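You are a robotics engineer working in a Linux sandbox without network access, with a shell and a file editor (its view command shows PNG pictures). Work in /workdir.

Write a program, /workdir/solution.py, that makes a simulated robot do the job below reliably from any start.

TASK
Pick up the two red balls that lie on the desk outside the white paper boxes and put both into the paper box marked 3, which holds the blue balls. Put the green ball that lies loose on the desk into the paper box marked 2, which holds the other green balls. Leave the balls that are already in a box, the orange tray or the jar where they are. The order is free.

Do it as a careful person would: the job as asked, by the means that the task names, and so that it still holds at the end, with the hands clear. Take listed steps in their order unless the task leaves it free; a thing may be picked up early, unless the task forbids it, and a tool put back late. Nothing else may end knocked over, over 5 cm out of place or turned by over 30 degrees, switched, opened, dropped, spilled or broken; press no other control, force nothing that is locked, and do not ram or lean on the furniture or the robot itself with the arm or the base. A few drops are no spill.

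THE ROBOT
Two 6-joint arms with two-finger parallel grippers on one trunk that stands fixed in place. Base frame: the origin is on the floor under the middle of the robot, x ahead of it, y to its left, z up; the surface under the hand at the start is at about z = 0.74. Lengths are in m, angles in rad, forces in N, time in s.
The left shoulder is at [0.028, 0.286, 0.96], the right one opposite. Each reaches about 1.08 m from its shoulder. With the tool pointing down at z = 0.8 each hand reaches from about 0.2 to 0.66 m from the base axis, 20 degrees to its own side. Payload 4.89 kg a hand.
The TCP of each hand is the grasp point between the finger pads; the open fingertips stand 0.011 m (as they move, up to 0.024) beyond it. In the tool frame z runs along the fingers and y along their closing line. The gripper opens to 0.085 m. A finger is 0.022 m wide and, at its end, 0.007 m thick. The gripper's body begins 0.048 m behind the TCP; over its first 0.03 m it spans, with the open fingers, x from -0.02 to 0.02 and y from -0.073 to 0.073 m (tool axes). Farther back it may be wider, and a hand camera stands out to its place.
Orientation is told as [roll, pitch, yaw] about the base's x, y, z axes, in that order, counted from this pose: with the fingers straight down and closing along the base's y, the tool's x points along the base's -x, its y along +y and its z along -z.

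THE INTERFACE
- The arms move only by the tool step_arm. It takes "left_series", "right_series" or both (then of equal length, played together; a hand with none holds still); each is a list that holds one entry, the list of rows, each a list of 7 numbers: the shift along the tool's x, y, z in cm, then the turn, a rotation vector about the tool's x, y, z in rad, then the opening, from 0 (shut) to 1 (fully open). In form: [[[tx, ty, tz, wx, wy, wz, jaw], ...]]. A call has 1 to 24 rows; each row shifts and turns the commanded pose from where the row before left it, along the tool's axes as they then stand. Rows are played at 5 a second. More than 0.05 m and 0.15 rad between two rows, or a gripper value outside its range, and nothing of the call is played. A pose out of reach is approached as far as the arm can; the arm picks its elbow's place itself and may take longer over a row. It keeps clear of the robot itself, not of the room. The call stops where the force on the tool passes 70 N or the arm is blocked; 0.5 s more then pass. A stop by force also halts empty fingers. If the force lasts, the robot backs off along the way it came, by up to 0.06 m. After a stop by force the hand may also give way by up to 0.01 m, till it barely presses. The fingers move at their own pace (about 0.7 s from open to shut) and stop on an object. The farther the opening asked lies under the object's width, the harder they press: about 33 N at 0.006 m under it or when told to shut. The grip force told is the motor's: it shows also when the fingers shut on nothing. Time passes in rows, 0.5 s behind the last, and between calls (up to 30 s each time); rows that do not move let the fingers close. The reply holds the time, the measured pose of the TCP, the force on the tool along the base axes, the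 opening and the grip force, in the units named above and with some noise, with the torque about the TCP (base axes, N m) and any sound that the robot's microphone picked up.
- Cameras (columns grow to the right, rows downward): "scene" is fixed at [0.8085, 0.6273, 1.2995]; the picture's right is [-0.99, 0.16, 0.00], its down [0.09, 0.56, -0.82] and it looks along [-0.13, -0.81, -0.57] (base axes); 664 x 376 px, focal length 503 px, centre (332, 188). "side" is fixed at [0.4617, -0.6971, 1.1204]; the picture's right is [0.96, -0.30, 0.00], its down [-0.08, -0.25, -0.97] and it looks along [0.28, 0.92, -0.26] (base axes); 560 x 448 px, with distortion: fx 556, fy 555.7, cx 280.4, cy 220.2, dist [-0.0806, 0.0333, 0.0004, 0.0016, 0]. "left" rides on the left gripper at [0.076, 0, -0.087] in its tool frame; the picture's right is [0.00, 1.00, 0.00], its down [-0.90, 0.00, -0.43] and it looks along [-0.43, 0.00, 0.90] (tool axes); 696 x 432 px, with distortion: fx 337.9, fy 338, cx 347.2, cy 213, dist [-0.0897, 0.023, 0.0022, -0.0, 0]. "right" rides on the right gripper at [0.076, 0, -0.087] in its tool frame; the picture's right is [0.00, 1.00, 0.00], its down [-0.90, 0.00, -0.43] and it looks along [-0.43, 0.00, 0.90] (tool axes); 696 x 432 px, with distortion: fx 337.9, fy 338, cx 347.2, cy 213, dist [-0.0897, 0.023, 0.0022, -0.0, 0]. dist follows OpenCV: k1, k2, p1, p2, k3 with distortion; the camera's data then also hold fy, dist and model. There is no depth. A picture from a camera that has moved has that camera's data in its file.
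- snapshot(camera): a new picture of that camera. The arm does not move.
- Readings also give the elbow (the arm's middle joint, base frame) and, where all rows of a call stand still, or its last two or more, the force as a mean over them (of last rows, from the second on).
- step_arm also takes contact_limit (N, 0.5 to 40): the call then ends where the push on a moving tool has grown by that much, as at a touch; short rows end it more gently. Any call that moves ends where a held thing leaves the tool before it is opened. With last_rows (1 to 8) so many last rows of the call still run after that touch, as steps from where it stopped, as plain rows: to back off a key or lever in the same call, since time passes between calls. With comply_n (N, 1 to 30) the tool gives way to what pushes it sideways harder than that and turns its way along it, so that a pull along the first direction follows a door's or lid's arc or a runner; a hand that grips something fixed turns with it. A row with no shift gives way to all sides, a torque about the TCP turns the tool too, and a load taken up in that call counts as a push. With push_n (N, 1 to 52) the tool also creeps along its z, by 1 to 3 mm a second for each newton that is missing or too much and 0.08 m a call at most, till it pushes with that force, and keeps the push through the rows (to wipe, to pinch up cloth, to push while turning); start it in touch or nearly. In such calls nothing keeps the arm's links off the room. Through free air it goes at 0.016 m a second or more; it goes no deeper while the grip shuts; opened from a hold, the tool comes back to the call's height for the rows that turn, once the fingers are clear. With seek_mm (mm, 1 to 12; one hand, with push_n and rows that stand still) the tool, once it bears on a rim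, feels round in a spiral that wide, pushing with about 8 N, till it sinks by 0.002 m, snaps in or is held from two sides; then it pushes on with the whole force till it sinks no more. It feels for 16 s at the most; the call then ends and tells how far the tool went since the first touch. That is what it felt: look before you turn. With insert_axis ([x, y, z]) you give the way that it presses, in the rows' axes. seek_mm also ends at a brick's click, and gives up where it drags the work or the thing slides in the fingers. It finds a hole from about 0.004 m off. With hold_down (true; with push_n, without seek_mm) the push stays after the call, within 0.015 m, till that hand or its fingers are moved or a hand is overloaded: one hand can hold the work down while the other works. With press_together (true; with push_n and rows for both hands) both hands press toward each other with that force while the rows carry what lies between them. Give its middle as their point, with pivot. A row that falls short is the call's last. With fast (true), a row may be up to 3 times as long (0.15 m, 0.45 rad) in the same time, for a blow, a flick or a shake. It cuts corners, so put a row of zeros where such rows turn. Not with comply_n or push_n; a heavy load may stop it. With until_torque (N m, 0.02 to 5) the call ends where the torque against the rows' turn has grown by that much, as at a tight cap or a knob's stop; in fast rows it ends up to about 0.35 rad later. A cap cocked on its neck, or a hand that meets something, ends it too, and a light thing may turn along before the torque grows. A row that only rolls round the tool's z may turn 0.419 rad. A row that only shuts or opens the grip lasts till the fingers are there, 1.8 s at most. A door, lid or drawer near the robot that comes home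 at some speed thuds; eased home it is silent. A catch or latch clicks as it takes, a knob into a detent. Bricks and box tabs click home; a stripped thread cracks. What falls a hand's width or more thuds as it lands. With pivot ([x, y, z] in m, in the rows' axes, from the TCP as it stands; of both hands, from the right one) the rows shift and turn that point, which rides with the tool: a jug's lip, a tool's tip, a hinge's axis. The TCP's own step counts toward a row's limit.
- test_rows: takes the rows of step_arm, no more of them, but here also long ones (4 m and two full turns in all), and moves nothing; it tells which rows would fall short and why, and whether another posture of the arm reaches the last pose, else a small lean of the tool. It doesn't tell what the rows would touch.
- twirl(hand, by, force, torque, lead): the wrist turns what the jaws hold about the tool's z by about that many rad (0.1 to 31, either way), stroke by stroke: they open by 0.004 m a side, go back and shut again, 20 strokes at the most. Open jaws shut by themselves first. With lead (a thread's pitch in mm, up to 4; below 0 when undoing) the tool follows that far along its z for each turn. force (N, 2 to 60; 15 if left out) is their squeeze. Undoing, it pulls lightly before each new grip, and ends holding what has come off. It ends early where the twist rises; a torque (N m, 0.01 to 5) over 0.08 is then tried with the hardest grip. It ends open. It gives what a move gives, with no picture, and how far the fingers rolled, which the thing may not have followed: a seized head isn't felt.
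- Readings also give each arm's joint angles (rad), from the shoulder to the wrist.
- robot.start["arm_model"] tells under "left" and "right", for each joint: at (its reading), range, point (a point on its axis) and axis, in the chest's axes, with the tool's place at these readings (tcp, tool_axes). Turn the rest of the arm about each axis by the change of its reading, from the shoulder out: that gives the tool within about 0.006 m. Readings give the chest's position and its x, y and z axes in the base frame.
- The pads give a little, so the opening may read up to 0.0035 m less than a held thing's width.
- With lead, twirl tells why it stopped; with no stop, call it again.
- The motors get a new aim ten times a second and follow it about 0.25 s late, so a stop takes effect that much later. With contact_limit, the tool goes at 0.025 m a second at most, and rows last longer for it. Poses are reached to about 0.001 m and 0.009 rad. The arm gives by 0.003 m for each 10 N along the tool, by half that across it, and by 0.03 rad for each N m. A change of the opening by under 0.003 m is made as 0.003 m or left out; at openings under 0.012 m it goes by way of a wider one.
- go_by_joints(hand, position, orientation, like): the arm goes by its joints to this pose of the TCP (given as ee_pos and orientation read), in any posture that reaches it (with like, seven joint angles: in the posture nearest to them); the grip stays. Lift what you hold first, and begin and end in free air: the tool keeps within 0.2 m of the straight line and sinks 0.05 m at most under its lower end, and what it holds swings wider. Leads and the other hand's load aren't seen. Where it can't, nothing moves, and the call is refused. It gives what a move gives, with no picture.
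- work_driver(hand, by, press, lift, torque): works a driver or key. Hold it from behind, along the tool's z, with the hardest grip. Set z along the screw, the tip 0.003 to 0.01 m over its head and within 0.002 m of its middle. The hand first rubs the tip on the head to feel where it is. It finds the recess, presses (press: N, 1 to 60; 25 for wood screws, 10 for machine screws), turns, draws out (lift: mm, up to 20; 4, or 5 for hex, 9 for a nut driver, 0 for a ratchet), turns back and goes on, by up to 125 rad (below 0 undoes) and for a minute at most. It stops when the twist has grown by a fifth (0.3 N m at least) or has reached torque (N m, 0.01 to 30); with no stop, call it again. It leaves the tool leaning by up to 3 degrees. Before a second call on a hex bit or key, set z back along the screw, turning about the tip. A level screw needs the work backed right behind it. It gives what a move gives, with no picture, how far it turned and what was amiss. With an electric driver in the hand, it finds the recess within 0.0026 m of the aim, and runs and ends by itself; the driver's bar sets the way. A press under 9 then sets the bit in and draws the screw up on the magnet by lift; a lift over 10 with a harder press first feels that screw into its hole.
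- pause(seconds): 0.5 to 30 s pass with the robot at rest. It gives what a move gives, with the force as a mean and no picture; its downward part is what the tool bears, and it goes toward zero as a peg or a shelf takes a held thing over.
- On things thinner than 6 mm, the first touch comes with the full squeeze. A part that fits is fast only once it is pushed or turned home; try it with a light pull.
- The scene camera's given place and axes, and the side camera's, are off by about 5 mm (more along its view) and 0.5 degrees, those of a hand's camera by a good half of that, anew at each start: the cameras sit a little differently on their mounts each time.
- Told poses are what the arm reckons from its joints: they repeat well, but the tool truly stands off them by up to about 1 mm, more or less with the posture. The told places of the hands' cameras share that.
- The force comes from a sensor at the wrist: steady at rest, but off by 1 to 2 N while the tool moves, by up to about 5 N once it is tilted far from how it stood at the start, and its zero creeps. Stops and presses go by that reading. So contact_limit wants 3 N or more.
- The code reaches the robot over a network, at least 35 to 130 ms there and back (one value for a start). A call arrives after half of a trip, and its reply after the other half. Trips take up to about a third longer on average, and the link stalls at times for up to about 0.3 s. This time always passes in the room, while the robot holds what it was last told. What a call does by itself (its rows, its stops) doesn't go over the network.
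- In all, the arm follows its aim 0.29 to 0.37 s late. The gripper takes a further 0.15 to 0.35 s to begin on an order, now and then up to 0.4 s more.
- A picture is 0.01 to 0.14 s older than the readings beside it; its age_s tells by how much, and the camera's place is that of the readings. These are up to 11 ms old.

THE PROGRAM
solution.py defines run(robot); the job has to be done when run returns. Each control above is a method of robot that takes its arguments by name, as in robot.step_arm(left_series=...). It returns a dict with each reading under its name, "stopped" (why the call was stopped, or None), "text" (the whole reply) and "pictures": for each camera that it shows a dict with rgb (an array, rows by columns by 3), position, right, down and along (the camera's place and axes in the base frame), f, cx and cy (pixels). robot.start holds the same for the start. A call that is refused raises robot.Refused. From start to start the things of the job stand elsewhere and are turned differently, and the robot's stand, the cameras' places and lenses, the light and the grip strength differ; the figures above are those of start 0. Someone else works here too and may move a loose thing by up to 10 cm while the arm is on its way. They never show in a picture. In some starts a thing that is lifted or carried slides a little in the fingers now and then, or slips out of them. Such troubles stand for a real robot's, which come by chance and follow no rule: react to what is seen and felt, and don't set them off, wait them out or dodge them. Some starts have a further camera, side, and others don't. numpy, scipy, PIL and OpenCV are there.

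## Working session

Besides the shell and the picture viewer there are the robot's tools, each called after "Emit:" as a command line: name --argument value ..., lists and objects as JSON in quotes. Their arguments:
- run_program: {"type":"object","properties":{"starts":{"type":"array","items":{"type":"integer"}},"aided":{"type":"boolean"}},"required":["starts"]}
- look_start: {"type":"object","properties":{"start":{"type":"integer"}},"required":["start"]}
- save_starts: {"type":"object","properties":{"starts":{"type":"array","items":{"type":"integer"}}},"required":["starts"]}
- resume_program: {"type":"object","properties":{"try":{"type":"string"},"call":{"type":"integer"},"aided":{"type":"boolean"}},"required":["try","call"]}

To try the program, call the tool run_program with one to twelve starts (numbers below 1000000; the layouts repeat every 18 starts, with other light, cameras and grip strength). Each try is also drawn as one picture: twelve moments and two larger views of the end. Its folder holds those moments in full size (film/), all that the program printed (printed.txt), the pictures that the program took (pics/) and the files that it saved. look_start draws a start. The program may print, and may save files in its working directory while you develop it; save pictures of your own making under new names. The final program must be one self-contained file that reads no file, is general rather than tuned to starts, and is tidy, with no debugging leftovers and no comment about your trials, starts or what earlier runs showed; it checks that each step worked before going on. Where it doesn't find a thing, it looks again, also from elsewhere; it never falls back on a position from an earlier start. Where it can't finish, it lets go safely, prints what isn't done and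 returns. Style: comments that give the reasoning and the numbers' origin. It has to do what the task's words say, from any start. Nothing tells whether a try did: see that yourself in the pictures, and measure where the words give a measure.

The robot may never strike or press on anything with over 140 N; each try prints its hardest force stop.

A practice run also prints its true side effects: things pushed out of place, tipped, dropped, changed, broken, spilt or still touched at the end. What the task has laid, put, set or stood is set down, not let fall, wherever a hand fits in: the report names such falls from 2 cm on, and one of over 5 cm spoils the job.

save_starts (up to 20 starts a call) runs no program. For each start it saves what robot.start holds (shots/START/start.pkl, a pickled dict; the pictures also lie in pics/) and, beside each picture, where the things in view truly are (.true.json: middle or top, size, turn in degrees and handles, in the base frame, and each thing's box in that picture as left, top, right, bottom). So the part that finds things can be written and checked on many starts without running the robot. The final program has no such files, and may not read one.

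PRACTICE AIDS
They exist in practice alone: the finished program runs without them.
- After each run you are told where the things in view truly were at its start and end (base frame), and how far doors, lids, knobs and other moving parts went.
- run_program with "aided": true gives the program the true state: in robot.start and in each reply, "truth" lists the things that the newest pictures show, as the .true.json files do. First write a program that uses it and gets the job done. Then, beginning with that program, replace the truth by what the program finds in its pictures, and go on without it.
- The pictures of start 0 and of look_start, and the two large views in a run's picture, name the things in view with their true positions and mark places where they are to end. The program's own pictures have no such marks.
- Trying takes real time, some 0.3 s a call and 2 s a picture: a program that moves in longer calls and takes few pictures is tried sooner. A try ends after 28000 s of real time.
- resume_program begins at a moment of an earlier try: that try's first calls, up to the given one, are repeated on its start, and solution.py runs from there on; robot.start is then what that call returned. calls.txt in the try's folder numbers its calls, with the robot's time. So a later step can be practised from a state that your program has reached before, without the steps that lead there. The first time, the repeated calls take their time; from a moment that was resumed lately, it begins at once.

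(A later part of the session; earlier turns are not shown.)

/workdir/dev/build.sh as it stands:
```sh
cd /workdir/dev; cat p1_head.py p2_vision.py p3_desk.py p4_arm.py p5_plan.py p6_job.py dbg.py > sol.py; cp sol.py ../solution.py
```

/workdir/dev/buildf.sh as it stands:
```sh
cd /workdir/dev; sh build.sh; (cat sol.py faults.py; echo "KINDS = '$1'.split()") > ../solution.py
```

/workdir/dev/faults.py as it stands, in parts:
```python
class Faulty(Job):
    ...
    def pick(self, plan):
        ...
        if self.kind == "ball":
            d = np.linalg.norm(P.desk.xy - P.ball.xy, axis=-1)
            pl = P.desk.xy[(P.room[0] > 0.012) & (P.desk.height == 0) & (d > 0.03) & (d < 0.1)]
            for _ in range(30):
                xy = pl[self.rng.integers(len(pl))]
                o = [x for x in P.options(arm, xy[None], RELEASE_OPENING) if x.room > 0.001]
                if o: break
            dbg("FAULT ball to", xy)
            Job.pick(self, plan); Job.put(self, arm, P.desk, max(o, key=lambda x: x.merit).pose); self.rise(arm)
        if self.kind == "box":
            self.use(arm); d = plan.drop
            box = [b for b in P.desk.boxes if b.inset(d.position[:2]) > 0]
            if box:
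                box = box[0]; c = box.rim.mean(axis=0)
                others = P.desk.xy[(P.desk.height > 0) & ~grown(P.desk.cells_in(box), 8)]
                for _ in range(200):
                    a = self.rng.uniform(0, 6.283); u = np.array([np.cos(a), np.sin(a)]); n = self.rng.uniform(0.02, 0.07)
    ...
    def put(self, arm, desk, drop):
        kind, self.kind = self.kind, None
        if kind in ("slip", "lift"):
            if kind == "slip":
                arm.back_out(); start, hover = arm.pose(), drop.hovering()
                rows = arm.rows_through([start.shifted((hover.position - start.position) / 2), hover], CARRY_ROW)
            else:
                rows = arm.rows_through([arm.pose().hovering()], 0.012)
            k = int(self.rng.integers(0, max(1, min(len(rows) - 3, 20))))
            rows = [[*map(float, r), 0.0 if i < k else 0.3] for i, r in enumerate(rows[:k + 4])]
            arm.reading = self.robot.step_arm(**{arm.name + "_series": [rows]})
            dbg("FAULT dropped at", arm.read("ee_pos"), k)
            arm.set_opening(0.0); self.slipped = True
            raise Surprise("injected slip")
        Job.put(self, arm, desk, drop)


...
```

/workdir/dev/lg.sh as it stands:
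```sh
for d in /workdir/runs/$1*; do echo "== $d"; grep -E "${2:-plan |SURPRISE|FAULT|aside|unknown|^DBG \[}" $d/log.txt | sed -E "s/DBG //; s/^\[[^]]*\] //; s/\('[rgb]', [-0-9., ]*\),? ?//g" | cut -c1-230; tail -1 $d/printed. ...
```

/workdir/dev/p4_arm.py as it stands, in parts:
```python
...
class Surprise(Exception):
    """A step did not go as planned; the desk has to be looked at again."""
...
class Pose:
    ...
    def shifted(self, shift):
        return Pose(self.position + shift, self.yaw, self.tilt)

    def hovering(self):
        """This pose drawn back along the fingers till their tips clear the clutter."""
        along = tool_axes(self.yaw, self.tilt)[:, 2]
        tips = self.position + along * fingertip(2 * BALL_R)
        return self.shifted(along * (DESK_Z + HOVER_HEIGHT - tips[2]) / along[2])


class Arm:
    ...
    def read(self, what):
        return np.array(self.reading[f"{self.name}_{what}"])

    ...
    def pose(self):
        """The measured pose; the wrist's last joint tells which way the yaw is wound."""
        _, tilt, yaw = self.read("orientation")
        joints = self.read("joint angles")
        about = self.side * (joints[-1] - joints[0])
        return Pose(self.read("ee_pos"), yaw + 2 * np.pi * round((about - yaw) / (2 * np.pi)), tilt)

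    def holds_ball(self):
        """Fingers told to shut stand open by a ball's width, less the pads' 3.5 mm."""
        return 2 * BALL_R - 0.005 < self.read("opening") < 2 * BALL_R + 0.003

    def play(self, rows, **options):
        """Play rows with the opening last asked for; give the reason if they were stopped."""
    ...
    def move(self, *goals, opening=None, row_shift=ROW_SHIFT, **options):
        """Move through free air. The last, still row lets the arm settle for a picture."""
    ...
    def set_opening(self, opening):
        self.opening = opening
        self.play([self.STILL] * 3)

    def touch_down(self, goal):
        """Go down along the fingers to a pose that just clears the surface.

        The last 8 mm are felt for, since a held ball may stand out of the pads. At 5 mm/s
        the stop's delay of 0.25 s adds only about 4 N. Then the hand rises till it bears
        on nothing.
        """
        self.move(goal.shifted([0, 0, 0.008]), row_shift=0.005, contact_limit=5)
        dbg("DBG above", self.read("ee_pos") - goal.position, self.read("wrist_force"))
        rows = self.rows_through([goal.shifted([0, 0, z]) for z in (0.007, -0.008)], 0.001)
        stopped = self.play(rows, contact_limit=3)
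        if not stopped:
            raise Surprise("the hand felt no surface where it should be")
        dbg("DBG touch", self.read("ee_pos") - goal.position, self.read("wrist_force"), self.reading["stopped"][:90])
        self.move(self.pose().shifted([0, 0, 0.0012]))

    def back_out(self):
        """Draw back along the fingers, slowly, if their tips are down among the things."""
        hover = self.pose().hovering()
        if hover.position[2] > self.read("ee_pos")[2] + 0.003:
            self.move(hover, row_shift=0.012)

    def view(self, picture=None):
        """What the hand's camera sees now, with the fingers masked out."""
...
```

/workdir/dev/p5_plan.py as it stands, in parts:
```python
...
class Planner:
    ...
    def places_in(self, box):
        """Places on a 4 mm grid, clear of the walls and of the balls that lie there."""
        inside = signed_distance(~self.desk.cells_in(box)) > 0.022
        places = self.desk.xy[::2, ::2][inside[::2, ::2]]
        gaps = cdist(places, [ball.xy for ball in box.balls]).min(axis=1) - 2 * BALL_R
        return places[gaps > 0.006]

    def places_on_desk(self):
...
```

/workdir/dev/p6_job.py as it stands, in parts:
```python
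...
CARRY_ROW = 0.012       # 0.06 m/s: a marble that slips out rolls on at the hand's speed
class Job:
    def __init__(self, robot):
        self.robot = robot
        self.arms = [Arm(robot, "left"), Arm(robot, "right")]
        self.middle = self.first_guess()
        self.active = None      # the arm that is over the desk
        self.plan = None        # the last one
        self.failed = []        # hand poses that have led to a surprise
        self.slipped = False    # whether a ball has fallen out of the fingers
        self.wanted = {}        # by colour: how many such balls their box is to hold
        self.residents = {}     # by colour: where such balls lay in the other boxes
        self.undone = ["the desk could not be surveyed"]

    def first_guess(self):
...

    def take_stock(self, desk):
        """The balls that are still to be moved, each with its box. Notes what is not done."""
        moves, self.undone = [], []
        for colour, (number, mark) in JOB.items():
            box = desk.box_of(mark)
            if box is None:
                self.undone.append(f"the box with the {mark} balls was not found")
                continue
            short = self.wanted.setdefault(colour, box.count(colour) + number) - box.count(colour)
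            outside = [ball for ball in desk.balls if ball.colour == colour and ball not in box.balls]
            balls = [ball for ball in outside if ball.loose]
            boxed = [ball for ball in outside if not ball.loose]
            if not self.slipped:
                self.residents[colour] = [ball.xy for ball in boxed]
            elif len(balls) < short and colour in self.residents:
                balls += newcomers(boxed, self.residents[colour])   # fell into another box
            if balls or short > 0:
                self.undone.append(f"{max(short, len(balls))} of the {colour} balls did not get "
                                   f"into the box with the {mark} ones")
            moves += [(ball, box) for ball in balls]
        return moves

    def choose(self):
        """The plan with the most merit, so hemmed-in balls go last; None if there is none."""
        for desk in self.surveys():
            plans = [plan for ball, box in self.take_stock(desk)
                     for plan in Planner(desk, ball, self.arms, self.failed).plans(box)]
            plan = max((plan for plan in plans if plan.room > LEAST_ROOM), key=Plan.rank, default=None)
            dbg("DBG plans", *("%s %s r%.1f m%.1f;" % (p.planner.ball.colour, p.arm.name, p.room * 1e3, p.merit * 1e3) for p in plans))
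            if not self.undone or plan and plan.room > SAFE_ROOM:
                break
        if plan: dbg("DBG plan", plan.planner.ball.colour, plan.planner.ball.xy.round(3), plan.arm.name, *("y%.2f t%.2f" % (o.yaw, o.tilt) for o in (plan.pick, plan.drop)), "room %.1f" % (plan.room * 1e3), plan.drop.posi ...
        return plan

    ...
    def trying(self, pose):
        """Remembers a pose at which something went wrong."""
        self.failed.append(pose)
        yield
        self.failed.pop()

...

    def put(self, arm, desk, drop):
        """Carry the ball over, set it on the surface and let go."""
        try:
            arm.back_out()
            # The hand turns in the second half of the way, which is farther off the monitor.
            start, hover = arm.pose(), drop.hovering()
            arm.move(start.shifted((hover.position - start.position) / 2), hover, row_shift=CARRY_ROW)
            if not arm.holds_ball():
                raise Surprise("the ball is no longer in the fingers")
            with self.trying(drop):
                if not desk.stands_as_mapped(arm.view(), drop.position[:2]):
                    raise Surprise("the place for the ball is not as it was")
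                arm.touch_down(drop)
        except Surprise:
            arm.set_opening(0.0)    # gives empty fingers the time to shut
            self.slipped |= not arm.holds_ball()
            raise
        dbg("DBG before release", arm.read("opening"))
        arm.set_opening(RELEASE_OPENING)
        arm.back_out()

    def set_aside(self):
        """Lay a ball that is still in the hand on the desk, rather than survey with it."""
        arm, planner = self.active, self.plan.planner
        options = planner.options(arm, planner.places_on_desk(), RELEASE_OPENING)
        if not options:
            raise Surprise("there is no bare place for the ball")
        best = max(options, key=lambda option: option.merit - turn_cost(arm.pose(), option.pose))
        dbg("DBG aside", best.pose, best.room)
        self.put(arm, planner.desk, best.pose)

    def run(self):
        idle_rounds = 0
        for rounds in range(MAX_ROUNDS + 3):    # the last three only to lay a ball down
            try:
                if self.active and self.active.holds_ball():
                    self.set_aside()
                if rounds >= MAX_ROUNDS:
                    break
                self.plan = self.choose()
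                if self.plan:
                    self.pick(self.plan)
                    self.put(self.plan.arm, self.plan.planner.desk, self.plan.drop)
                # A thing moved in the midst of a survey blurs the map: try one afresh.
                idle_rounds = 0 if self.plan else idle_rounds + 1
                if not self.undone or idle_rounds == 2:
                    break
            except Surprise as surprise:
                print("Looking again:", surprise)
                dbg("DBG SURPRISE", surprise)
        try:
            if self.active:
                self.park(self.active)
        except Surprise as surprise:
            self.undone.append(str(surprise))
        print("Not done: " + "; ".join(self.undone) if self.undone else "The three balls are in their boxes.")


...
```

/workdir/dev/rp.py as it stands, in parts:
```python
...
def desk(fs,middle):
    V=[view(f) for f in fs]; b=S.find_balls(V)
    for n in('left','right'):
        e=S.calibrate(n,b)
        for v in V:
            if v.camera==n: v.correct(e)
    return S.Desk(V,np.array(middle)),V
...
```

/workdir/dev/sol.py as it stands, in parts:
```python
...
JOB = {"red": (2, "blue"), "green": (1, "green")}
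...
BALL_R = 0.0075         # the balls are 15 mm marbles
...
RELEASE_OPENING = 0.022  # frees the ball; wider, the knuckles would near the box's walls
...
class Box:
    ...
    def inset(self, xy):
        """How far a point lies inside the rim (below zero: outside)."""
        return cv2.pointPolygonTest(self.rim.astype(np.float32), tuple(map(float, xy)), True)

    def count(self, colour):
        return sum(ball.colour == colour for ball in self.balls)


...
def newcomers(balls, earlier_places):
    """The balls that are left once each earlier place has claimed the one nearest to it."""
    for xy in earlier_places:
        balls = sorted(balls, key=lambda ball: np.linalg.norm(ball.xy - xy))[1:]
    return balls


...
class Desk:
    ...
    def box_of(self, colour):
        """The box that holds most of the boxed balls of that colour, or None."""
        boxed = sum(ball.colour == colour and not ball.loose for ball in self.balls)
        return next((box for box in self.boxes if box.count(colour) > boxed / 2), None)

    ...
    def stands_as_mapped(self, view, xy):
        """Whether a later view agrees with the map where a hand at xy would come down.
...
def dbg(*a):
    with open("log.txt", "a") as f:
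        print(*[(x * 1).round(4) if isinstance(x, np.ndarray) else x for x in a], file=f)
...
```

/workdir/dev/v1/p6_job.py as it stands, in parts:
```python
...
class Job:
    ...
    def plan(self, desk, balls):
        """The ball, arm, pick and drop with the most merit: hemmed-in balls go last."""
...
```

Emit:
run_program --starts '[0,50,11,13]'

```text
start 0: the program ran to its end; ended at 395 s after 170 calls; force stops 0; side effects: none; picture: runs/008_start0/film.png
truly, at the start (base frame, m): ball middle [0.81, -0.124, 0.748], turned -84.0 degrees; paper box middle [0.886, 0.128, 0.764], turned -135.0 degrees; ball middle [0.83, 0.013, 0.748], turned 112.0 degrees; ball middle [0.857, -0.075, 0.748], turned -92.0 degrees; paper box middle [0.723, 0.063, 0.764], turned -155.0 degrees; plastic bag middle [0.634, -0.424, 0.886]; large gear wheel middle [0.622, -0.385, 0.825], turned -90.0 degrees; pen button middle [0.604, 0.097, 0.745], slid to -0.0 (shut 0.0, open 0.006); ballpoint pen middle [0.659, 0.113, 0.745], turned 108.0 degrees; joining pin middle [0.725, -0.372, 0.824], turned 24.0 degrees; joining pin middle [0.743, -0.362, 0.824], turned 70.0 degrees; small gear wheel middle [0.687, -0.418, 0.825], turned -90.0 degrees; small model wheel middle [0.725, -0.403, 0.831], turned -90.0 degrees; three-hole strut middle [0.752, -0.406, 0.826], turned -86.0 degrees; insulating tape roll middle [0.663, -0.252, 0.749], turned -90.0 degrees; three-hole strut middle [0.788, -0.379, 0.826], turned -8.0 degrees
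truly, at the end (base frame, m): ball middle [0.904, 0.113, 0.749], turned -89.0 degrees; paper box middle [0.886, 0.128, 0.764], turned -135.0 degrees; ball middle [0.867, 0.143, 0.749], turned -166.0 degrees; ball middle [0.726, 0.06, 0.749], turned -147.0 degrees; paper box middle [0.723, 0.063, 0.764], turned -155.0 degrees; plastic bag middle [0.634, -0.424, 0.886]; large gear wheel middle [0.622, -0.385, 0.825], turned -90.0 degrees; small gear wheel middle [0.687, -0.418, 0.825], turned -90.0 degrees; small model wheel middle [0.725, -0.403, 0.831], turned -90.0 degrees; joining pin middle [0.725, -0.372, 0.824], turned 24.0 degrees; five-hole strut middle [0.644, -0.543, 0.826], turned 4.0 degrees; joining pin middle [0.743, -0.362, 0.824], turned 70.0 degrees; five-hole strut middle [0.645, -0.559, 0.826], turned 7.0 degrees; three-hole strut middle [0.752, -0.406, 0.826], turned -86.0 degrees; sorting tray middle [0.727, -0.528, 0.84], turned -86.0 degrees; five-hole strut middle [0.646, -0.575, 0.826], turned 10.0 degrees
truly, parts that move: pen button slides from 0 (shut) to 6 (open) mm: -0 at the start, -0 to -0 on the way, -0 at the end; escape key slides from 0 (shut) to 3 (open) mm: -0 at the start, -0 to -0 on the way, -0 at the end; grave key slides from 0 (shut) to 3 (open) mm: -0 at the start, -0 to -0 on the way, -0 at the end; tab key slides from 0 (shut) to 3 (open) mm: -0 at the start, -0 to -0 on the way, -0 at the end; caps lock key slides from 0 (shut) to 3 (open) mm: -0 at the start, -0 to -0 on the way, -0 at the end
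Looking again: injected slip
Looking again: injected slip
Looking again: injected slip
The three balls are in their boxes.

start 50: the program ran to its end; ended at 453 s after 210 calls; force stops 0; side effects: ball green was dropped, not set down; ball was let fall 7 cm into its place; picture: runs/008_start50/film.png
truly, at the start (base frame, m): ball middle [0.869, -0.064, 0.748], turned 174.0 degrees; paper box middle [0.886, 0.078, 0.764], turned -135.0 degrees; ball middle [0.946, -0.121, 0.748], turned 169.0 degrees; ball middle [0.834, -0.056, 0.748], turned 3.0 degrees; paper box middle [0.723, 0.013, 0.764], turned -155.0 degrees; ballpoint pen middle [0.659, 0.063, 0.745], turned 108.0 degrees; pen button middle [0.604, 0.047, 0.745], slid to -0.0 (shut 0.0, open 0.006); ball middle [0.732, 0.031, 0.749], turned -90.0 degrees; ball middle [0.715, -0.016, 0.749], turned -90.0 degrees; plastic bag middle [0.634, -0.474, 0.886]; large gear wheel middle [0.622, -0.435, 0.825], turned -90.0 degrees; paper box middle [0.674, -0.144, 0.763], turned -145.0 degrees; ball middle [0.642, -0.14, 0.749], turned -90.0 degrees; insulating tape roll middle [0.663, -0.302, 0.749], turned -90.0 degrees; ball middle [0.876, 0.073, 0.749], turned -90.0 degrees; ball middle [0.897, 0.094, 0.749], turned -90.0 degrees
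truly, at the end (base frame, m): ball middle [0.865, 0.096, 0.749], turned -138.0 degrees; paper box middle [0.886, 0.078, 0.764], turned -135.0 degrees; ball middle [0.901, 0.068, 0.749], turned 162.0 degrees; ball middle [0.753, -0.008, 0.749], turned 28.0 degrees; paper box middle [0.723, 0.013, 0.764], turned -155.0 degrees; plastic bag middle [0.634, -0.474, 0.886]; large gear wheel middle [0.622, -0.435, 0.825], turned -90.0 degrees; small gear wheel middle [0.687, -0.468, 0.825], turned -90.0 degrees; joining pin middle [0.725, -0.422, 0.824], turned 24.0 degrees; small model wheel middle [0.725, -0.453, 0.831], turned -90.0 degrees; joining pin middle [0.743, -0.412, 0.824], turned 70.0 degrees; three-hole strut middle [0.752, -0.456, 0.826], turned -86.0 degrees; three-hole strut middle [0.788, -0.429, 0.826], turned -8.0 degrees; square axle middle [0.792, -0.45, 0.834], turned -154.0 degrees; sorting tray middle [0.727, -0.578, 0.84], turned -86.0 degrees; whiteboard marker middle [0.692, -0.371, 0.749], turned -76.0 degrees
truly, parts that move: pen button slides from 0 (shut) to 6 (open) mm: -0 at the start, -0 to -0 on the way, -0 at the end; monitor input button slides from 0 (shut) to 1 (open) mm: -0 at the start, -0 to -0 on the way, -0 at the end; control key slides from 0 (shut) to 3 (open) mm: -0 at the start, -0 to -0 on the way, -0 at the end; function key slides from 0 (shut) to 3 (open) mm: -0 at the start, -0 to -0 on the way, -0 at the end; escape key slides from 0 (shut) to 3 (open) mm: -0 at the start, -0 to -0 on the way, -0 at the end; monitor dimmer button slides from 0 (shut) to 1 (open) mm: -0 at the start, -0 to -0 on the way, -0 at the end; grave key slides from 0 (shut) to 3 (open) mm: -0 at the start, -0 to -0 on the way, -0 at the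 end; tab key slides from 0 (shut) to 3 (open) mm: -0 at the start, -0 to -0 on the way, -0 at the end
Looking again: injected slip
Looking again: injected slip
Looking again: injected slip
The three balls are in their boxes.

start 11: the program ran to its end; ended at 314 s after 144 calls; force stops 0; side effects: ball green was dropped, not set down; ball was let fall 8 cm into its place; picture: runs/008_start11/film.png
truly, at the start (base frame, m): ball middle [0.9, -0.027, 0.748], turned 157.0 degrees; paper box middle [0.936, 0.078, 0.764], turned -135.0 degrees; ball middle [0.942, -0.119, 0.748], turned -151.0 degrees; ball middle [0.935, -0.054, 0.748], turned 139.0 degrees; paper box middle [0.773, 0.013, 0.764], turned -155.0 degrees; plastic bag middle [0.684, -0.474, 0.886]; large gear wheel middle [0.672, -0.435, 0.825], turned -90.0 degrees; joining pin middle [0.775, -0.422, 0.824], turned 24.0 degrees; joining pin middle [0.793, -0.412, 0.824], turned 70.0 degrees; small model wheel middle [0.775, -0.453, 0.831], turned -90.0 degrees; small gear wheel middle [0.737, -0.468, 0.825], turned -90.0 degrees; three-hole strut middle [0.802, -0.456, 0.826], turned -86.0 degrees; three-hole strut middle [0.838, -0.429, 0.826], turned -8.0 degrees; insulating tape roll middle [0.713, -0.303, 0.749], turned -90.0 degrees; square axle middle [0.842, -0.451, 0.834], turned -154.0 degrees; joining pin middle [0.856, -0.434, 0.832], turned -35.0 degrees
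truly, at the end (base frame, m): ball middle [0.947, 0.06, 0.749], turned 130.0 degrees; paper box middle [0.936, 0.078, 0.764], turned -135.0 degrees; ball middle [0.908, 0.099, 0.749], turned -150.0 degrees; ball middle [0.794, 0.021, 0.749], turned 167.0 degrees; paper box middle [0.773, 0.013, 0.764], turned -155.0 degrees; plastic bag middle [0.684, -0.474, 0.886]; large gear wheel middle [0.672, -0.435, 0.825], turned -90.0 degrees; small gear wheel middle [0.737, -0.468, 0.825], turned -90.0 degrees; small model wheel middle [0.775, -0.453, 0.831], turned -90.0 degrees; insulating tape roll middle [0.713, -0.303, 0.749], turned -90.0 degrees; whiteboard marker middle [0.742, -0.371, 0.749], turned -76.0 degrees; sorting tray middle [0.777, -0.578, 0.84], turned -86.0 degrees; square axle middle [0.842, -0.451, 0.834], turned -154.0 degrees; four-hole strut middle [0.861, -0.465, 0.834], turned 7.0 degrees; parts tub middle [0.777, -0.578, 0.805], turned -86.0 degrees; bent strut middle [0.792, -0.611, 0.836], turned 91.0 degrees
truly, parts that move: pen button slides from 0 (shut) to 6 (open) mm: -0 at the start, -0 to -0 on the way, -0 at the end; escape key slides from 0 (shut) to 3 (open) mm: -0 at the start, -0 to -0 on the way, -0 at the end; grave key slides from 0 (shut) to 3 (open) mm: -0 at the start, -0 to -0 on the way, -0 at the end
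Looking again: injected slip
Looking again: injected slip
Looking again: injected slip
The three balls are in their boxes.

start 13: the program ran to its end; ended at 460 s after 211 calls; force stops 0; side effects: none; picture: runs/008_start13/film.png
truly, at the start (base frame, m): ball middle [0.8, -0.143, 0.748], turned 115.0 degrees; paper box middle [0.886, 0.078, 0.764], turned -135.0 degrees; ball middle [0.842, -0.117, 0.748], turned 75.0 degrees; ball middle [0.741, 0.119, 0.748], turned 88.0 degrees; paper box middle [0.723, 0.013, 0.764], turned -155.0 degrees; plastic bag middle [0.634, -0.474, 0.886]; large gear wheel middle [0.622, -0.435, 0.825], turned -90.0 degrees; joining pin middle [0.725, -0.422, 0.824], turned 24.0 degrees; joining pin middle [0.743, -0.412, 0.824], turned 70.0 degrees; small model wheel middle [0.725, -0.453, 0.831], turned -90.0 degrees; small gear wheel middle [0.687, -0.468, 0.825], turned -90.0 degrees; three-hole strut middle [0.752, -0.456, 0.826], turned -86.0 degrees; three-hole strut middle [0.788, -0.429, 0.826], turned -8.0 degrees; square axle middle [0.792, -0.45, 0.834], turned -154.0 degrees; joining pin middle [0.806, -0.434, 0.832], turned -35.0 degrees; axle collar middle [0.802, -0.441, 0.827], turned -90.0 degrees
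truly, at the end (base frame, m): ball middle [0.899, 0.059, 0.749], turned 103.0 degrees; paper box middle [0.886, 0.078, 0.764], turned -135.0 degrees; ball middle [0.866, 0.1, 0.749], turned 73.0 degrees; ball middle [0.722, 0.003, 0.749], turned -30.0 degrees; paper box middle [0.723, 0.013, 0.764], turned -155.0 degrees; plastic bag middle [0.634, -0.474, 0.886]; large gear wheel middle [0.622, -0.435, 0.825], turned -90.0 degrees; small gear wheel middle [0.687, -0.468, 0.825], turned -90.0 degrees; small model wheel middle [0.725, -0.453, 0.831], turned -90.0 degrees; square axle middle [0.792, -0.45, 0.834], turned -154.0 degrees; sorting tray middle [0.727, -0.578, 0.84], turned -86.0 degrees; whiteboard marker middle [0.692, -0.371, 0.749], turned -76.0 degrees; insulating tape roll middle [0.663, -0.302, 0.749], turned -90.0 degrees; four-hole strut middle [0.811, -0.465, 0.834], turned 7.0 degrees; parts tub middle [0.727, -0.578, 0.805], turned -86.0 degrees; bent strut middle [0.742, -0.611, 0.836], turned 91.0 degrees
truly, parts that move: pen button slides from 0 (shut) to 6 (open) mm: -0 at the start, -0 to -0 on the way, -0 at the end
Looking again: injected slip
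Looking again: injected slip
Looking again: injected slip
The three balls are in their boxes.
```

```bash
cd /workdir/dev; sh build.sh; sh lg.sh 008
```

```text
== /workdir/runs/008_start0
[('rL', 0.8103, -0.1261), ('rL', 0.8304, 0.0113), ('gL', 0.8574, -0.0774)] ['r', 'gg', 'bb', '']
plan green [ 0.857 -0.077] right y-1.55 t0.00 y-1.93 t0.00 room 7.9 [0.725 0.056 0.765]
FAULT slip
FAULT dropped at [0.7582 0.022  0.8497] 8
SURPRISE injected slip
[('rL', 0.8101, -0.1256), ('rL', 0.8305, 0.0112), ('gL', 0.7802, 0.0007), ] ['r', 'gg', 'bb', '']
plan red [0.83  0.011] left y2.19 t0.00 y2.21 t0.00 room 5.3 [0.901 0.108 0.765]
FAULT slip
FAULT dropped at [0.8788 0.0788 0.849 ] 3
SURPRISE injected slip
[('rL', 0.8105, -0.1263), ('rL', 0.8535, 0.0434), ('gL', 0.7801, 0.0003), ] ['r', 'gg', 'bb', '']
plan red [ 0.81  -0.126] left y-0.72 t-0.12 y-0.91 t0.00 room 5.3 [0.901 0.108 0.765]
FAULT lift
FAULT dropped at [ 0.8026 -0.1179  0.8489] 4
SURPRISE injected slip
[('rL', 0.8055, -0.1217), ('rL', 0.8534, 0.0436), ('gL', 0.78, 0.0006), ] ['r', 'gg', 'bb', '']
plan red [ 0.805 -0.122] left y-0.72 t-0.06 y-0.79 t0.00 room 5.7 [0.905 0.112 0.765]
FAULT None
[('rL', 0.8533, 0.0435), ('gL', 0.7802, 0.0004), ] ['r', 'gg', 'rbb', '']
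plan green [0.78 0.  ] right y-1.07 t0.18 y-1.94 t0.00 room 7.5 [0.725 0.056 0.765]
FAULT None
[('rL', 0.8535, 0.0436), ] ['r', 'ggg', 'rbb', '']
plan red [0.853 0.044] left y0.91 t-0.18 y2.33 t0.00 room 3.5 [0.865 0.144 0.765]
FAULT None
[] ['r', 'ggg', 'rrbb', '']
The three balls are in their boxes.
== /workdir/runs/008_start11
[('rL', 0.8996, -0.0272), ('gL', 0.9346, -0.0542), ('rL', 0.9412, -0.1192)] ['r', 'gg', 'bb', '']
plan green [ 0.935 -0.054] right y0.01 t-0.18 y1.23 t0.00 room 7.5 [0.772 0.007 0.765]
FAULT slip
FAULT dropped at [ 0.793  -0.0018  0.8491] 10
SURPRISE injected slip
[('rL', 0.8996, -0.0272), ('rL', 0.9415, -0.1193), ] ['r', 'ggg', 'bb', '']
plan red [ 0.9   -0.027] left y0.25 t-0.24 y-0.83 t-0.24 room 6.5 [0.954 0.065 0.767]
FAULT slip
FAULT dropped at [0.8997 0.0052 0.8486] 0
SURPRISE injected slip
[('rL', 0.8833, -0.0232), ('rL', 0.9415, -0.1195)] ['r', 'ggg', 'bb', '']
plan red [ 0.883 -0.023] left y0.01 t-0.12 y-0.83 t-0.24 room 6.5 [0.954 0.065 0.767]
FAULT lift
FAULT dropped at [ 0.8732 -0.0235  0.8494] 3
SURPRISE injected slip
[('rL', 0.8798, -0.0232), ('rL', 0.9415, -0.1191)] ['r', 'ggg', 'bb', '']
plan red [ 0.88  -0.023] left y-0.35 t-0.12 y-0.83 t-0.18 room 6.2 [0.947 0.06  0.767]
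FAULT None
[('rL', 0.9416, -0.1189)] ['r', 'ggg', 'rbb', '']
plan red [ 0.942 -0.119] left y-0.66 t-0.54 y-0.71 t0.00 room 2.7 [0.912 0.095 0.765]
FAULT None
[] ['r', 'ggg', 'rrbb', '']
The three balls are in their boxes.
== /workdir/runs/008_start13
[('rL', 0.799, -0.1425), ('gL', 0.7413, 0.1191), ('rL', 0.841, -0.1167)] ['r', 'gg', 'bb', '']
plan green [0.741 0.119] right y1.59 t0.00 y1.25 t0.00 room 7.9 [0.723 0.007 0.765]
FAULT slip
FAULT dropped at [0.7295 0.0517 0.8493] 2
SURPRISE injected slip
[('rL', 0.8412, -0.1164), ('rL', 0.7993, -0.1424), ('gL', 0.7219, 0.1186)] ['r', 'gg', 'bb']
plan green [0.722 0.119] right y1.61 t0.00 y1.25 t0.00 room 7.9 [0.723 0.007 0.765]
FAULT slip
FAULT dropped at [0.7227 0.0633 0.849 ] 1
SURPRISE injected slip
[('rL', 0.8409, -0.1164), ('rL', 0.7991, -0.1422), ('gL', 0.7233, 0.095)] ['r', 'gg', 'bb']
plan red [ 0.799 -0.142] left y-0.27 t-0.12 y-0.85 t0.00 room 5.7 [0.899 0.059 0.765]
FAULT lift
FAULT dropped at [ 0.7943 -0.1408  0.8139] 0
SURPRISE injected slip
[('rL', 0.7981, -0.1423), ('gL', 0.7226, 0.0953), ('rL', 0.8415, -0.117)] ['r', 'gg', 'bb', '']
plan red [ 0.798 -0.142] left y-0.63 t-0.06 y-0.84 t0.00 room 5.7 [0.899 0.059 0.765]
FAULT None
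[('gL', 0.7226, 0.0953), ('rL', 0.8411, -0.1168)] ['r', 'gg', 'rbb']
plan red [ 0.841 -0.117] left y-0.70 t-0.18 y-0.72 t0.00 room 3.5 [0.867 0.099 0.765]
FAULT None
[('gL', 0.7228, 0.0956), ] ['r', 'gg', 'rrbb', '']
[('gL', 0.7229, 0.095), ] ['r', 'gg', 'rrbb', '']
[('gL', 0.7227, 0.0949), ] ['r', 'gg', 'rrbb', '']
[('gL', 0.7226, 0.0948), ] ['r', 'gg', 'rrbb', '']
plan green [0.723 0.095] left y-1.35 t0.00 y-1.94 t0.00 room 1.0 [0.723 0.007 0.765]
FAULT None
[] ['r', 'ggg', 'rrbb', '']
The three balls are in their boxes.
== /workdir/runs/008_start50
[('rL', 0.8685, -0.0641), ('gL', 0.8337, -0.0562), ('rL', 0.9453, -0.121)] ['r', 'gg', 'bb', '']
plan green [ 0.834 -0.056] right y0.16 t0.00 y1.13 t0.00 room 7.5 [0.721 0.007 0.765]
FAULT slip
FAULT dropped at [0.7296 0.0041 0.8488] 9
SURPRISE injected slip
[('rL', 0.8683, -0.0641), ('rL', 0.9452, -0.121), ] ['r', 'ggg', 'bb', '']
plan red [ 0.868 -0.064] left y-0.88 t-0.18 y-0.85 t0.00 room 6.2 [0.905 0.063 0.765]
FAULT slip
FAULT dropped at [0.8895 0.0261 0.8496] 4
SURPRISE injected slip
[('rL', 0.8792, -0.0003), ('rL', 0.945, -0.1213)] ['ggg', 'bb', '']
plan red [ 0.945 -0.121] right y-0.18 t-0.12 y-1.04 t0.00 room 6.2 [ 0.773 -0.069  0.765]
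FAULT lift
FAULT dropped at [ 0.9365 -0.1194  0.8286] 2
SURPRISE injected slip
[('rL', 0.8786, 0.0002), ('rL', 0.9425, -0.1197), ] ['ggg', 'bb', '']
plan red [ 0.942 -0.12 ] left y-0.66 t-0.54 y-0.85 t0.00 room 6.2 [0.905 0.063 0.765]
FAULT None
[('rL', 0.879, -0.0002), ] ['ggg', 'rbb', '']
[('rL', 0.8792, -0.0003), ] ['r', 'ggg', 'rbb', '']
[('rL', 0.8791, -0.0002), ] ['r', 'ggg', 'rbb', '']
[('rL', 0.879, -0.0002), ] ['r', 'ggg', 'rbb', '']
plan red [ 0.879 -0.   ] right y1.41 t-0.18 y0.52 t0.00 room 3.5 [ 0.833 -0.009  0.765]
FAULT None
[('rL', 0.8367, -0.0069), ] ['r', 'ggg', 'rbb', '']
plan red [ 0.837 -0.007] left y0.73 t0.06 y2.40 t0.00 room 3.5 [0.865 0.095 0.765]
FAULT None
[] ['r', 'ggg', 'rrbb', '']
The three balls are in their boxes.
```

```bash
cd /workdir/dev
python3 - <<'E'
def sub(f,a,b):
    s=open(f).read(); assert s.count(a)==1,(f,a,s.count(a)); open(f,'w').write(s.replace(a,b))
s=open('p6_job.py').read()
i=s.index('    def take_stock'); j=s.index('    def choose')
s=s[:i]+'''    def take_stock(self, desk):
        """The balls that are still to be moved, each with its box. Notes what is not done."""
        moves, self.undone = [], []
        for colour, (number, mark) in JOB.items():
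            balls = [ball for ball in desk.balls if ball.colour == colour and ball.loose]
            boxed = [ball for ball in desk.balls if ball.colour == colour and not ball.loose]
            lost = number - self.delivered[colour] - len(balls)
            if lost > 0 and colour in self.settled:
                # A ball that slipped into a box, even its own, has yet to be set down.
                balls += newcomers(boxed, self.settled[colour])[:lost]
            else:
                self.settled[colour] = [ball.xy for ball in boxed]

            box = desk.box_of(mark)
            if box is None:
                self.undone.append(f"the box with the {mark} balls was not found")
                continue
            short = self.wanted.setdefault(colour, box.count(colour) + number) - box.count(colour)
            if balls or short > 0:
                self.undone.append(f"{max(short, len(balls))} {colour} to be set down "
                                   f"in the box with the {mark} balls")
            moves += [(ball, box) for ball in balls]
        return moves

'''+s[j:]
i=s.index('    def put(self'); j=s.index('    def set_aside')
s=s[:i]+'''    def put(self, arm, planner, drop):
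        """Carry the ball over, set it on the surface and let go."""
        arm.back_out()
        # The hand turns in the second half of the way, which is farther off the monitor.
        start, hover = arm.pose(), drop.hovering()
        arm.move(start.shifted((hover.position - start.position) / 2), hover, row_shift=CARRY_ROW)
        if not arm.holds_ball():
            raise Surprise("the ball is no longer in the fingers")
        xy = drop.position[:2]
        with self.trying(drop):
            if not planner.desk.stands_as_mapped(arm.view(), xy):
                raise Surprise("the place for the ball is not as it was")
            arm.touch_down(drop)
        dbg("DBG before release", arm.read("opening"))
        arm.set_opening(RELEASE_OPENING)
        if any(box.inset(xy) > 0 for box in planner.desk.boxes):
            self.delivered[planner.ball.colour] += 1
            self.settled[planner.ball.colour].append(xy)
        arm.back_out()

'''+s[j:]
open('p6_job.py','w').write(s)
sub('p6_job.py','self.put(arm, planner.desk, best.pose)','self.put(arm, planner, best.pose)')
sub('p6_job.py','self.put(self.plan.arm, self.plan.planner.desk, self.plan.drop)','self.put(self.plan.arm, self.plan.planner, self.plan.drop)')
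sub('p6_job.py','''        self.slipped = False    # whether a ball has fallen out of the fingers
        self.wanted = {}        # by colour: how many such balls their box is to hold
        self.residents = {}     # by colour: where such balls lay in the other boxes
''','''        self.wanted = {}        # by colour: how many such balls their box is to hold
        self.delivered = dict.fromkeys(JOB, 0)  # by colour: how many have been set down there
        self.settled = {}       # by colour: the places of the boxed balls that are to stay
''')
sub('p5_plan.py','''        gaps = cdist(places, [ball.xy for ball in box.balls]).min(axis=1) - 2 * BALL_R
        return places[gaps > 0.006]
''','''        for ball in box.balls:
            if ball is not self.ball:
                places = places[np.linalg.norm(places - ball.xy, axis=1) > 2 * BALL_R + 0.006]
        return places
''')
sub('p4_arm.py','''        The last 8 mm are felt for, since a held ball may stand out of the pads. At 5 mm/s
        the stop's delay of 0.25 s adds only about 4 N. Then the hand rises till it bears
        on nothing.
        """
        self.move(goal.shifted([0, 0, 0.008]), row_shift=0.005, contact_limit=5)''','''        The last 11 mm are felt for: a ball that has slid may stand out of the pads by over
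        its radius. At 5 mm/s the stop's delay of 0.25 s adds only about 4 N. Then the hand
        rises till it bears on nothing.
        """
        self.move(goal.shifted([0, 0, 0.011]), row_shift=0.005, contact_limit=5)''')
sub('p4_arm.py','for z in (0.007, -0.008)]','for z in (0.01, -0.008)]')
sub('faults.py','Job.put(self, arm, P.desk, max','Job.put(self, arm, P, max')
sub('faults.py','; self.slipped = True','')
sub('faults.py','''            rows = [[*map''','''            if self.into: k = max(len(rows) - 4, 0); arm.play(rows[:k]); rows = rows[k:]; k = 0
            rows = [[*map''')
sub('faults.py','''        if kind in ("slip", "lift"):''','''        self.into = kind == "into"
        if self.into: kind = "slip"
        if kind in ("slip", "lift"):''')
E
sh buildf.sh "box ball into none ball box into"
```

```text
(no output)
```

Emit:
run_program --starts '[2,5,10,14]'

```text
start 2: the program ran to its end; ended at 866 s after 375 calls; force stops 0; side effects: ball red was dropped, not set down; ball green was dropped, not set down; ball was let fall 8 cm into its place; ball was let fall 8 cm into its place; picture: runs/009_start2/film.png
truly, at the start (base frame, m): ball middle [0.784, -0.089, 0.748], turned 59.0 degrees; paper box middle [0.886, 0.128, 0.764], turned -135.0 degrees; ball middle [0.783, -0.054, 0.748], turned -11.0 degrees; ball middle [0.864, 0.018, 0.748], turned -28.0 degrees; paper box middle [0.723, 0.063, 0.764], turned -155.0 degrees; plastic bag middle [0.634, -0.424, 0.886]; large gear wheel middle [0.622, -0.385, 0.825], turned -90.0 degrees; joining pin middle [0.725, -0.372, 0.824], turned 24.0 degrees; joining pin middle [0.743, -0.362, 0.824], turned 70.0 degrees; small model wheel middle [0.725, -0.403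, 0.831], turned -90.0 degrees; small gear wheel middle [0.687, -0.418, 0.825], turned -90.0 degrees; three-hole strut middle [0.752, -0.406, 0.826], turned -86.0 degrees; three-hole strut middle [0.788, -0.379, 0.826], turned -8.0 degrees; square axle middle [0.792, -0.4, 0.834], turned -154.0 degrees; joining pin middle [0.806, -0.384, 0.832], turned -35.0 degrees; joining pin middle [0.788, -0.411, 0.829], turned 6.0 degrees
truly, at the end (base frame, m): ball middle [0.827, 0.133, 0.749], turned -16.0 degrees; paper box middle [0.852, 0.117, 0.764], turned -119.0 degrees; ball middle [0.872, 0.102, 0.749], turned 46.0 degrees; ball middle [0.697, 0.047, 0.749], turned 158.0 degrees; paper box middle [0.693, 0.049, 0.764], turned -146.0 degrees; plastic bag middle [0.634, -0.424, 0.886]; large gear wheel middle [0.622, -0.385, 0.825], turned -90.0 degrees; small gear wheel middle [0.687, -0.418, 0.825], turned -90.0 degrees; small model wheel middle [0.725, -0.403, 0.831], turned -90.0 degrees; sorting tray middle [0.727, -0.528, 0.84], turned -86.0 degrees; square axle middle [0.792, -0.4, 0.834], turned -154.0 degrees; bent strut middle [0.742, -0.561, 0.836], turned 91.0 degrees; whiteboard marker middle [0.692, -0.321, 0.749], turned -76.0 degrees; parts tub middle [0.727, -0.528, 0.805], turned -86.0 degrees; four-hole strut middle [0.811, -0.415, 0.834], turned 7.0 degrees; insulating tape roll middle [0.663, -0.252, 0.749], turned -90.0 degrees
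truly, parts that move: pen button slides from 0 (shut) to 6 (open) mm: -0 at the start, -0 to -0 on the way, -0 at the end; escape key slides from 0 (shut) to 3 (open) mm: -0 at the start, -0 to -0 on the way, -0 at the end; control key slides from 0 (shut) to 3 (open) mm: -0 at the start, -0 to -0 on the way, -0 at the end; caps lock key slides from 0 (shut) to 3 (open) mm: -0 at the start, -0 to -0 on the way, -0 at the end; shift key slides from 0 (shut) to 3 (open) mm: -0 at the start, -0 to -0 on the way, -0 at the end; tab key slides from 0 (shut) to 3 (open) mm: -0 at the start, -0 to -0 on the way, -0 at the end
Looking again: the place for the ball is not as it was
Looking again: the green ball is not seen where it was
Looking again: injected slip
Looking again: the red ball is not seen where it was
Looking again: the place for the ball is not as it was
Looking again: injected slip
The three balls are in their boxes.

start 5: the program ran to its end; ended at 1316 s after 635 calls; force stops 0; side effects: ball red was dropped, not set down; ball green was dropped, not set down; ball was let fall 8 cm into its place; ball was let fall 7 cm into its place; picture: runs/009_start5/film.png
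truly, at the start (base frame, m): ball middle [0.929, -0.118, 0.748], turned 12.0 degrees; paper box middle [0.836, 0.078, 0.764], turned -135.0 degrees; ball middle [0.845, -0.104, 0.748], turned 122.0 degrees; ball middle [0.805, -0.053, 0.748], turned -2.0 degrees; paper box middle [0.673, 0.013, 0.764], turned -155.0 degrees; plastic bag middle [0.584, -0.474, 0.886]; large gear wheel middle [0.572, -0.435, 0.825], turned -90.0 degrees; insulating tape roll middle [0.613, -0.302, 0.749], turned -90.0 degrees; joining pin middle [0.675, -0.422, 0.824], turned 24.0 degrees; paper box middle [0.624, -0.144, 0.763], turned -145.0 degrees; ball middle [0.592, -0.14, 0.749], turned -90.0 degrees; small model wheel middle [0.675, -0.453, 0.831], turned -90.0 degrees; small gear wheel middle [0.637, -0.468, 0.825], turned -90.0 degrees; whiteboard marker middle [0.642, -0.371, 0.749], turned -76.0 degrees; three-hole strut middle [0.702, -0.456, 0.826], turned -86.0 degrees; square axle middle [0.742, -0.45, 0.834], turned -154.0 degrees
truly, at the end (base frame, m): ball middle [0.806, 0.048, 0.749], turned -71.0 degrees; paper box middle [0.822, 0.09, 0.764], turned -135.0 degrees; ball middle [0.835, 0.067, 0.749], turned 128.0 degrees; ball middle [0.696, 0.006, 0.749], turned 170.0 degrees; paper box middle [0.696, 0.016, 0.764], turned -148.0 degrees; plastic bag middle [0.584, -0.474, 0.886]; large gear wheel middle [0.572, -0.435, 0.825], turned -90.0 degrees; small gear wheel middle [0.637, -0.468, 0.825], turned -90.0 degrees; joining pin middle [0.675, -0.422, 0.824], turned 24.0 degrees; small model wheel middle [0.675, -0.453, 0.831], turned -90.0 degrees; joining pin middle [0.693, -0.412, 0.824], turned 70.0 degrees; three-hole strut middle [0.702, -0.456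, 0.826], turned -86.0 degrees; joining pin middle [0.727, -0.443, 0.824], turned -161.0 degrees; square axle middle [0.742, -0.45, 0.834], turned -154.0 degrees; three-hole strut middle [0.738, -0.429, 0.826], turned -8.0 degrees; joining pin middle [0.738, -0.461, 0.829], turned 6.0 degrees
truly, parts that move: monitor input button slides from 0 (shut) to 1 (open) mm: -0 at the start, -0 to -0 on the way, -0 at the end; escape key slides from 0 (shut) to 3 (open) mm: -0 at the start, -0 to -0 on the way, -0 at the end; pen button slides from 0 (shut) to 6 (open) mm: -0 at the start, -0 to -0 on the way, -0 at the end; monitor dimmer button slides from 0 (shut) to 1 (open) mm: -0 at the start, -0 to -0 on the way, -0 at the end; grave key slides from 0 (shut) to 3 (open) mm: -0 at the start, -0 to -0 on the way, -0 at the end; one key slides from 0 (shut) to 3 (open) mm: -0 at the start, -0 to -0 on the way, -0 at the end; function one key slides from 0 (shut) to 3 (open) mm: -0 at the start, -0 to -0 on the way, -0 at the end
Looking again: the place for the ball is not as it was
Looking again: the place for the ball is not as it was
Looking again: the place for the ball is not as it was
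Looking again: the green ball is not seen where it was
Looking again: injected slip
Looking again: the red ball is not seen where it was
Looking again: the place for the ball is not as it was
Looking again: injected slip
Looking again: the left hand did not get there: stopped in row 10 (left hand): the force on the tool changed by as much as was asked; the commanded pose now lies on the row's line, as far along as the tool got
Looking again: the left hand did not get there: stopped in row 10 (left hand): the force on the tool changed by as much as was asked; the commanded pose now lies on the row's line, as far along as the tool got
Looking again: the red ball is not seen where it was
Looking again: the right hand did not get there: stopped in row 10 (right hand): the force on the tool changed by as much as was asked; the commanded pose now lies on the row's line, as far along as the tool got
Looking again: the right hand did not get there: stopped in row 11 (right hand): the force on the tool changed by as much as was asked; the commanded pose now lies on the row's line, as far along as the tool got
Looking again: the right hand did not get there: stopped in row 10 (right hand): the force on the tool changed by as much as was asked; the commanded pose now lies on the row's line, as far along as the tool got
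Not done: 1 red to be set down in the box with the blue balls

start 10: the program ran to its end; ended at 734 s after 334 calls; force stops 0; side effects: ball red was dropped, not set down; ball green was dropped, not set down; ball was let fall 8 cm into its place; ball was let fall 7 cm into its place; picture: runs/009_start10/film.png
truly, at the start (base frame, m): ball middle [0.84, -0.158, 0.748], turned 97.0 degrees; paper box middle [0.936, 0.079, 0.764], turned -135.0 degrees; ball middle [0.963, -0.051, 0.748], turned 27.0 degrees; ball middle [0.869, -0.123, 0.748], turned 24.0 degrees; paper box middle [0.773, 0.013, 0.764], turned -155.0 degrees; plastic bag middle [0.684, -0.474, 0.886]; large gear wheel middle [0.672, -0.435, 0.825], turned -90.0 degrees; small model wheel middle [0.775, -0.453, 0.831], turned -90.0 degrees; insulating tape roll middle [0.713, -0.302, 0.749], turned -90.0 degrees; joining pin middle [0.793, -0.412, 0.824], turned 70.0 degrees; whiteboard marker middle [0.742, -0.371, 0.749], turned -76.0 degrees; three-hole strut middle [0.802, -0.456, 0.826], turned -86.0 degrees; ball middle [0.692, -0.139, 0.749], turned -90.0 degrees; paper box middle [0.724, -0.144, 0.763], turned -145.0 degrees; pen button middle [0.654, 0.047, 0.745], slid to -0.0 (shut 0.0, open 0.006); square axle middle [0.842, -0.45, 0.834], turned -154.0 degrees
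truly, at the end (base frame, m): ball middle [0.919, 0.059, 0.749], turned 87.0 degrees; paper box middle [0.892, 0.062, 0.764], turned -116.0 degrees; ball middle [0.881, 0.049, 0.749], turned 57.0 degrees; ball middle [0.749, 0.021, 0.749], turned 142.0 degrees; paper box middle [0.751, 0.027, 0.764], turned -164.0 degrees; plastic bag middle [0.684, -0.474, 0.886]; large gear wheel middle [0.672, -0.435, 0.825], turned -90.0 degrees; small gear wheel middle [0.737, -0.468, 0.825], turned -90.0 degrees; small model wheel middle [0.775, -0.453, 0.831], turned -90.0 degrees; joining pin middle [0.793, -0.412, 0.824], turned 70.0 degrees; three-hole strut middle [0.802, -0.456, 0.826], turned -86.0 degrees; five-hole strut middle [0.695, -0.609, 0.826], turned 7.0 degrees; insulating tape roll middle [0.713, -0.302, 0.749], turned -90.0 degrees; whiteboard marker middle [0.742, -0.371, 0.749], turned -76.0 degrees; sorting tray middle [0.777, -0.578, 0.84], turned -86.0 degrees; five-hole strut middle [0.696, -0.625, 0.826], turned 10.0 degrees
truly, parts that move: pen button slides from 0 (shut) to 6 (open) mm: -0 at the start, -0 to -0 on the way, -0 at the end; escape key slides from 0 (shut) to 3 (open) mm: -0 at the start, -0 to -0 on the way, -0 at the end; grave key slides from 0 (shut) to 3 (open) mm: -0 at the start, -0 to -0 on the way, -0 at the end; monitor input button slides from 0 (shut) to 1 (open) mm: -0 at the start, -0 to -0 on the way, -0 at the end; control key slides from 0 (shut) to 3 (open) mm: -0 at the start, -0 to -0 on the way, -0 at the end; tab key slides from 0 (shut) to 3 (open) mm: -0 at the start, -0 to -0 on the way, -0 at the end
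Looking again: the place for the ball is not as it was
Looking again: the green ball is not seen where it was
Looking again: injected slip
Looking again: the red ball is not seen where it was
Looking again: the place for the ball is not as it was
Looking again: injected slip
The three balls are in their boxes.

start 14: the program ran to its end; ended at 763 s after 379 calls; force stops 0; side effects: box was pushed out of place; ball red was dropped, not set down; ball red was dropped, not set down; ball was let fall 7 cm into its place; ball was let fall 7 cm into its place; picture: runs/009_start14/film.png
truly, at the start (base frame, m): ball middle [0.869, -0.064, 0.748], turned 174.0 degrees; paper box middle [0.886, 0.078, 0.764], turned -135.0 degrees; ball middle [0.946, -0.121, 0.748], turned 169.0 degrees; ball middle [0.834, -0.056, 0.748], turned 3.0 degrees; paper box middle [0.723, 0.013, 0.764], turned -155.0 degrees; plastic bag middle [0.634, -0.474, 0.886]; large gear wheel middle [0.622, -0.435, 0.825], turned -90.0 degrees; joining pin middle [0.725, -0.422, 0.824], turned 24.0 degrees; insulating tape roll middle [0.663, -0.302, 0.749], turned -90.0 degrees; small gear wheel middle [0.687, -0.468, 0.825], turned -90.0 degrees; small model wheel middle [0.725, -0.453, 0.831], turned -90.0 degrees; whiteboard marker middle [0.692, -0.371, 0.749], turned -76.0 degrees; paper box middle [0.674, -0.144, 0.763], turned -145.0 degrees; ball middle [0.642, -0.14, 0.749], turned -90.0 degrees; marker cap middle [0.746, -0.359, 0.748], turned -76.0 degrees; square axle middle [0.792, -0.45, 0.834], turned -154.0 degrees
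truly, at the end (base frame, m): ball middle [0.904, 0.062, 0.749], turned 162.0 degrees; paper box middle [0.886, 0.078, 0.764], turned -135.0 degrees; ball middle [0.87, 0.099, 0.749], turned 111.0 degrees; ball middle [0.834, -0.056, 0.748], turned 3.0 degrees; paper box middle [0.722, -0.04, 0.764], turned -153.0 degrees; plastic bag middle [0.634, -0.474, 0.886]; large gear wheel middle [0.622, -0.435, 0.825], turned -90.0 degrees; small gear wheel middle [0.687, -0.468, 0.825], turned -90.0 degrees; joining pin middle [0.725, -0.422, 0.824], turned 24.0 degrees; small model wheel middle [0.725, -0.453, 0.831], turned -90.0 degrees; square axle middle [0.792, -0.45, 0.834], turned -154.0 degrees; sorting tray middle [0.727, -0.578, 0.84], turned -86.0 degrees; whiteboard marker middle [0.692, -0.371, 0.749], turned -76.0 degrees; insulating tape roll middle [0.663, -0.302, 0.749], turned -90.0 degrees; four-hole strut middle [0.811, -0.465, 0.834], turned 7.0 degrees; parts tub middle [0.727, -0.578, 0.805], turned -86.0 degrees
truly, parts that move: pen button slides from 0 (shut) to 6 (open) mm: -0 at the start, -0 to -0 on the way, -0 at the end; monitor input button slides from 0 (shut) to 1 (open) mm: -0 at the start, -0 to -0 on the way, -0 at the end; escape key slides from 0 (shut) to 3 (open) mm: -0 at the start, -0 to -0 on the way, -0 at the end; monitor dimmer button slides from 0 (shut) to 1 (open) mm: -0 at the start, -0 to -0 on the way, -0 at the end; grave key slides from 0 (shut) to 3 (open) mm: -0 at the start, -0 to -0 on the way, -0 at the end; tab key slides from 0 (shut) to 3 (open) mm: -0 at the start, -0 to -0 on the way, -0 at the end; monitor brighter button slides from 0 (shut) to 1 (open) mm: -0 at the start, -0 to -0 on the way, -0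 at the end
Looking again: things near the ball are not as they were
Looking again: the red ball is not seen where it was
Looking again: injected slip
Looking again: the red ball is not seen where it was
Looking again: injected slip
Not done: the box with the green balls was not found
```

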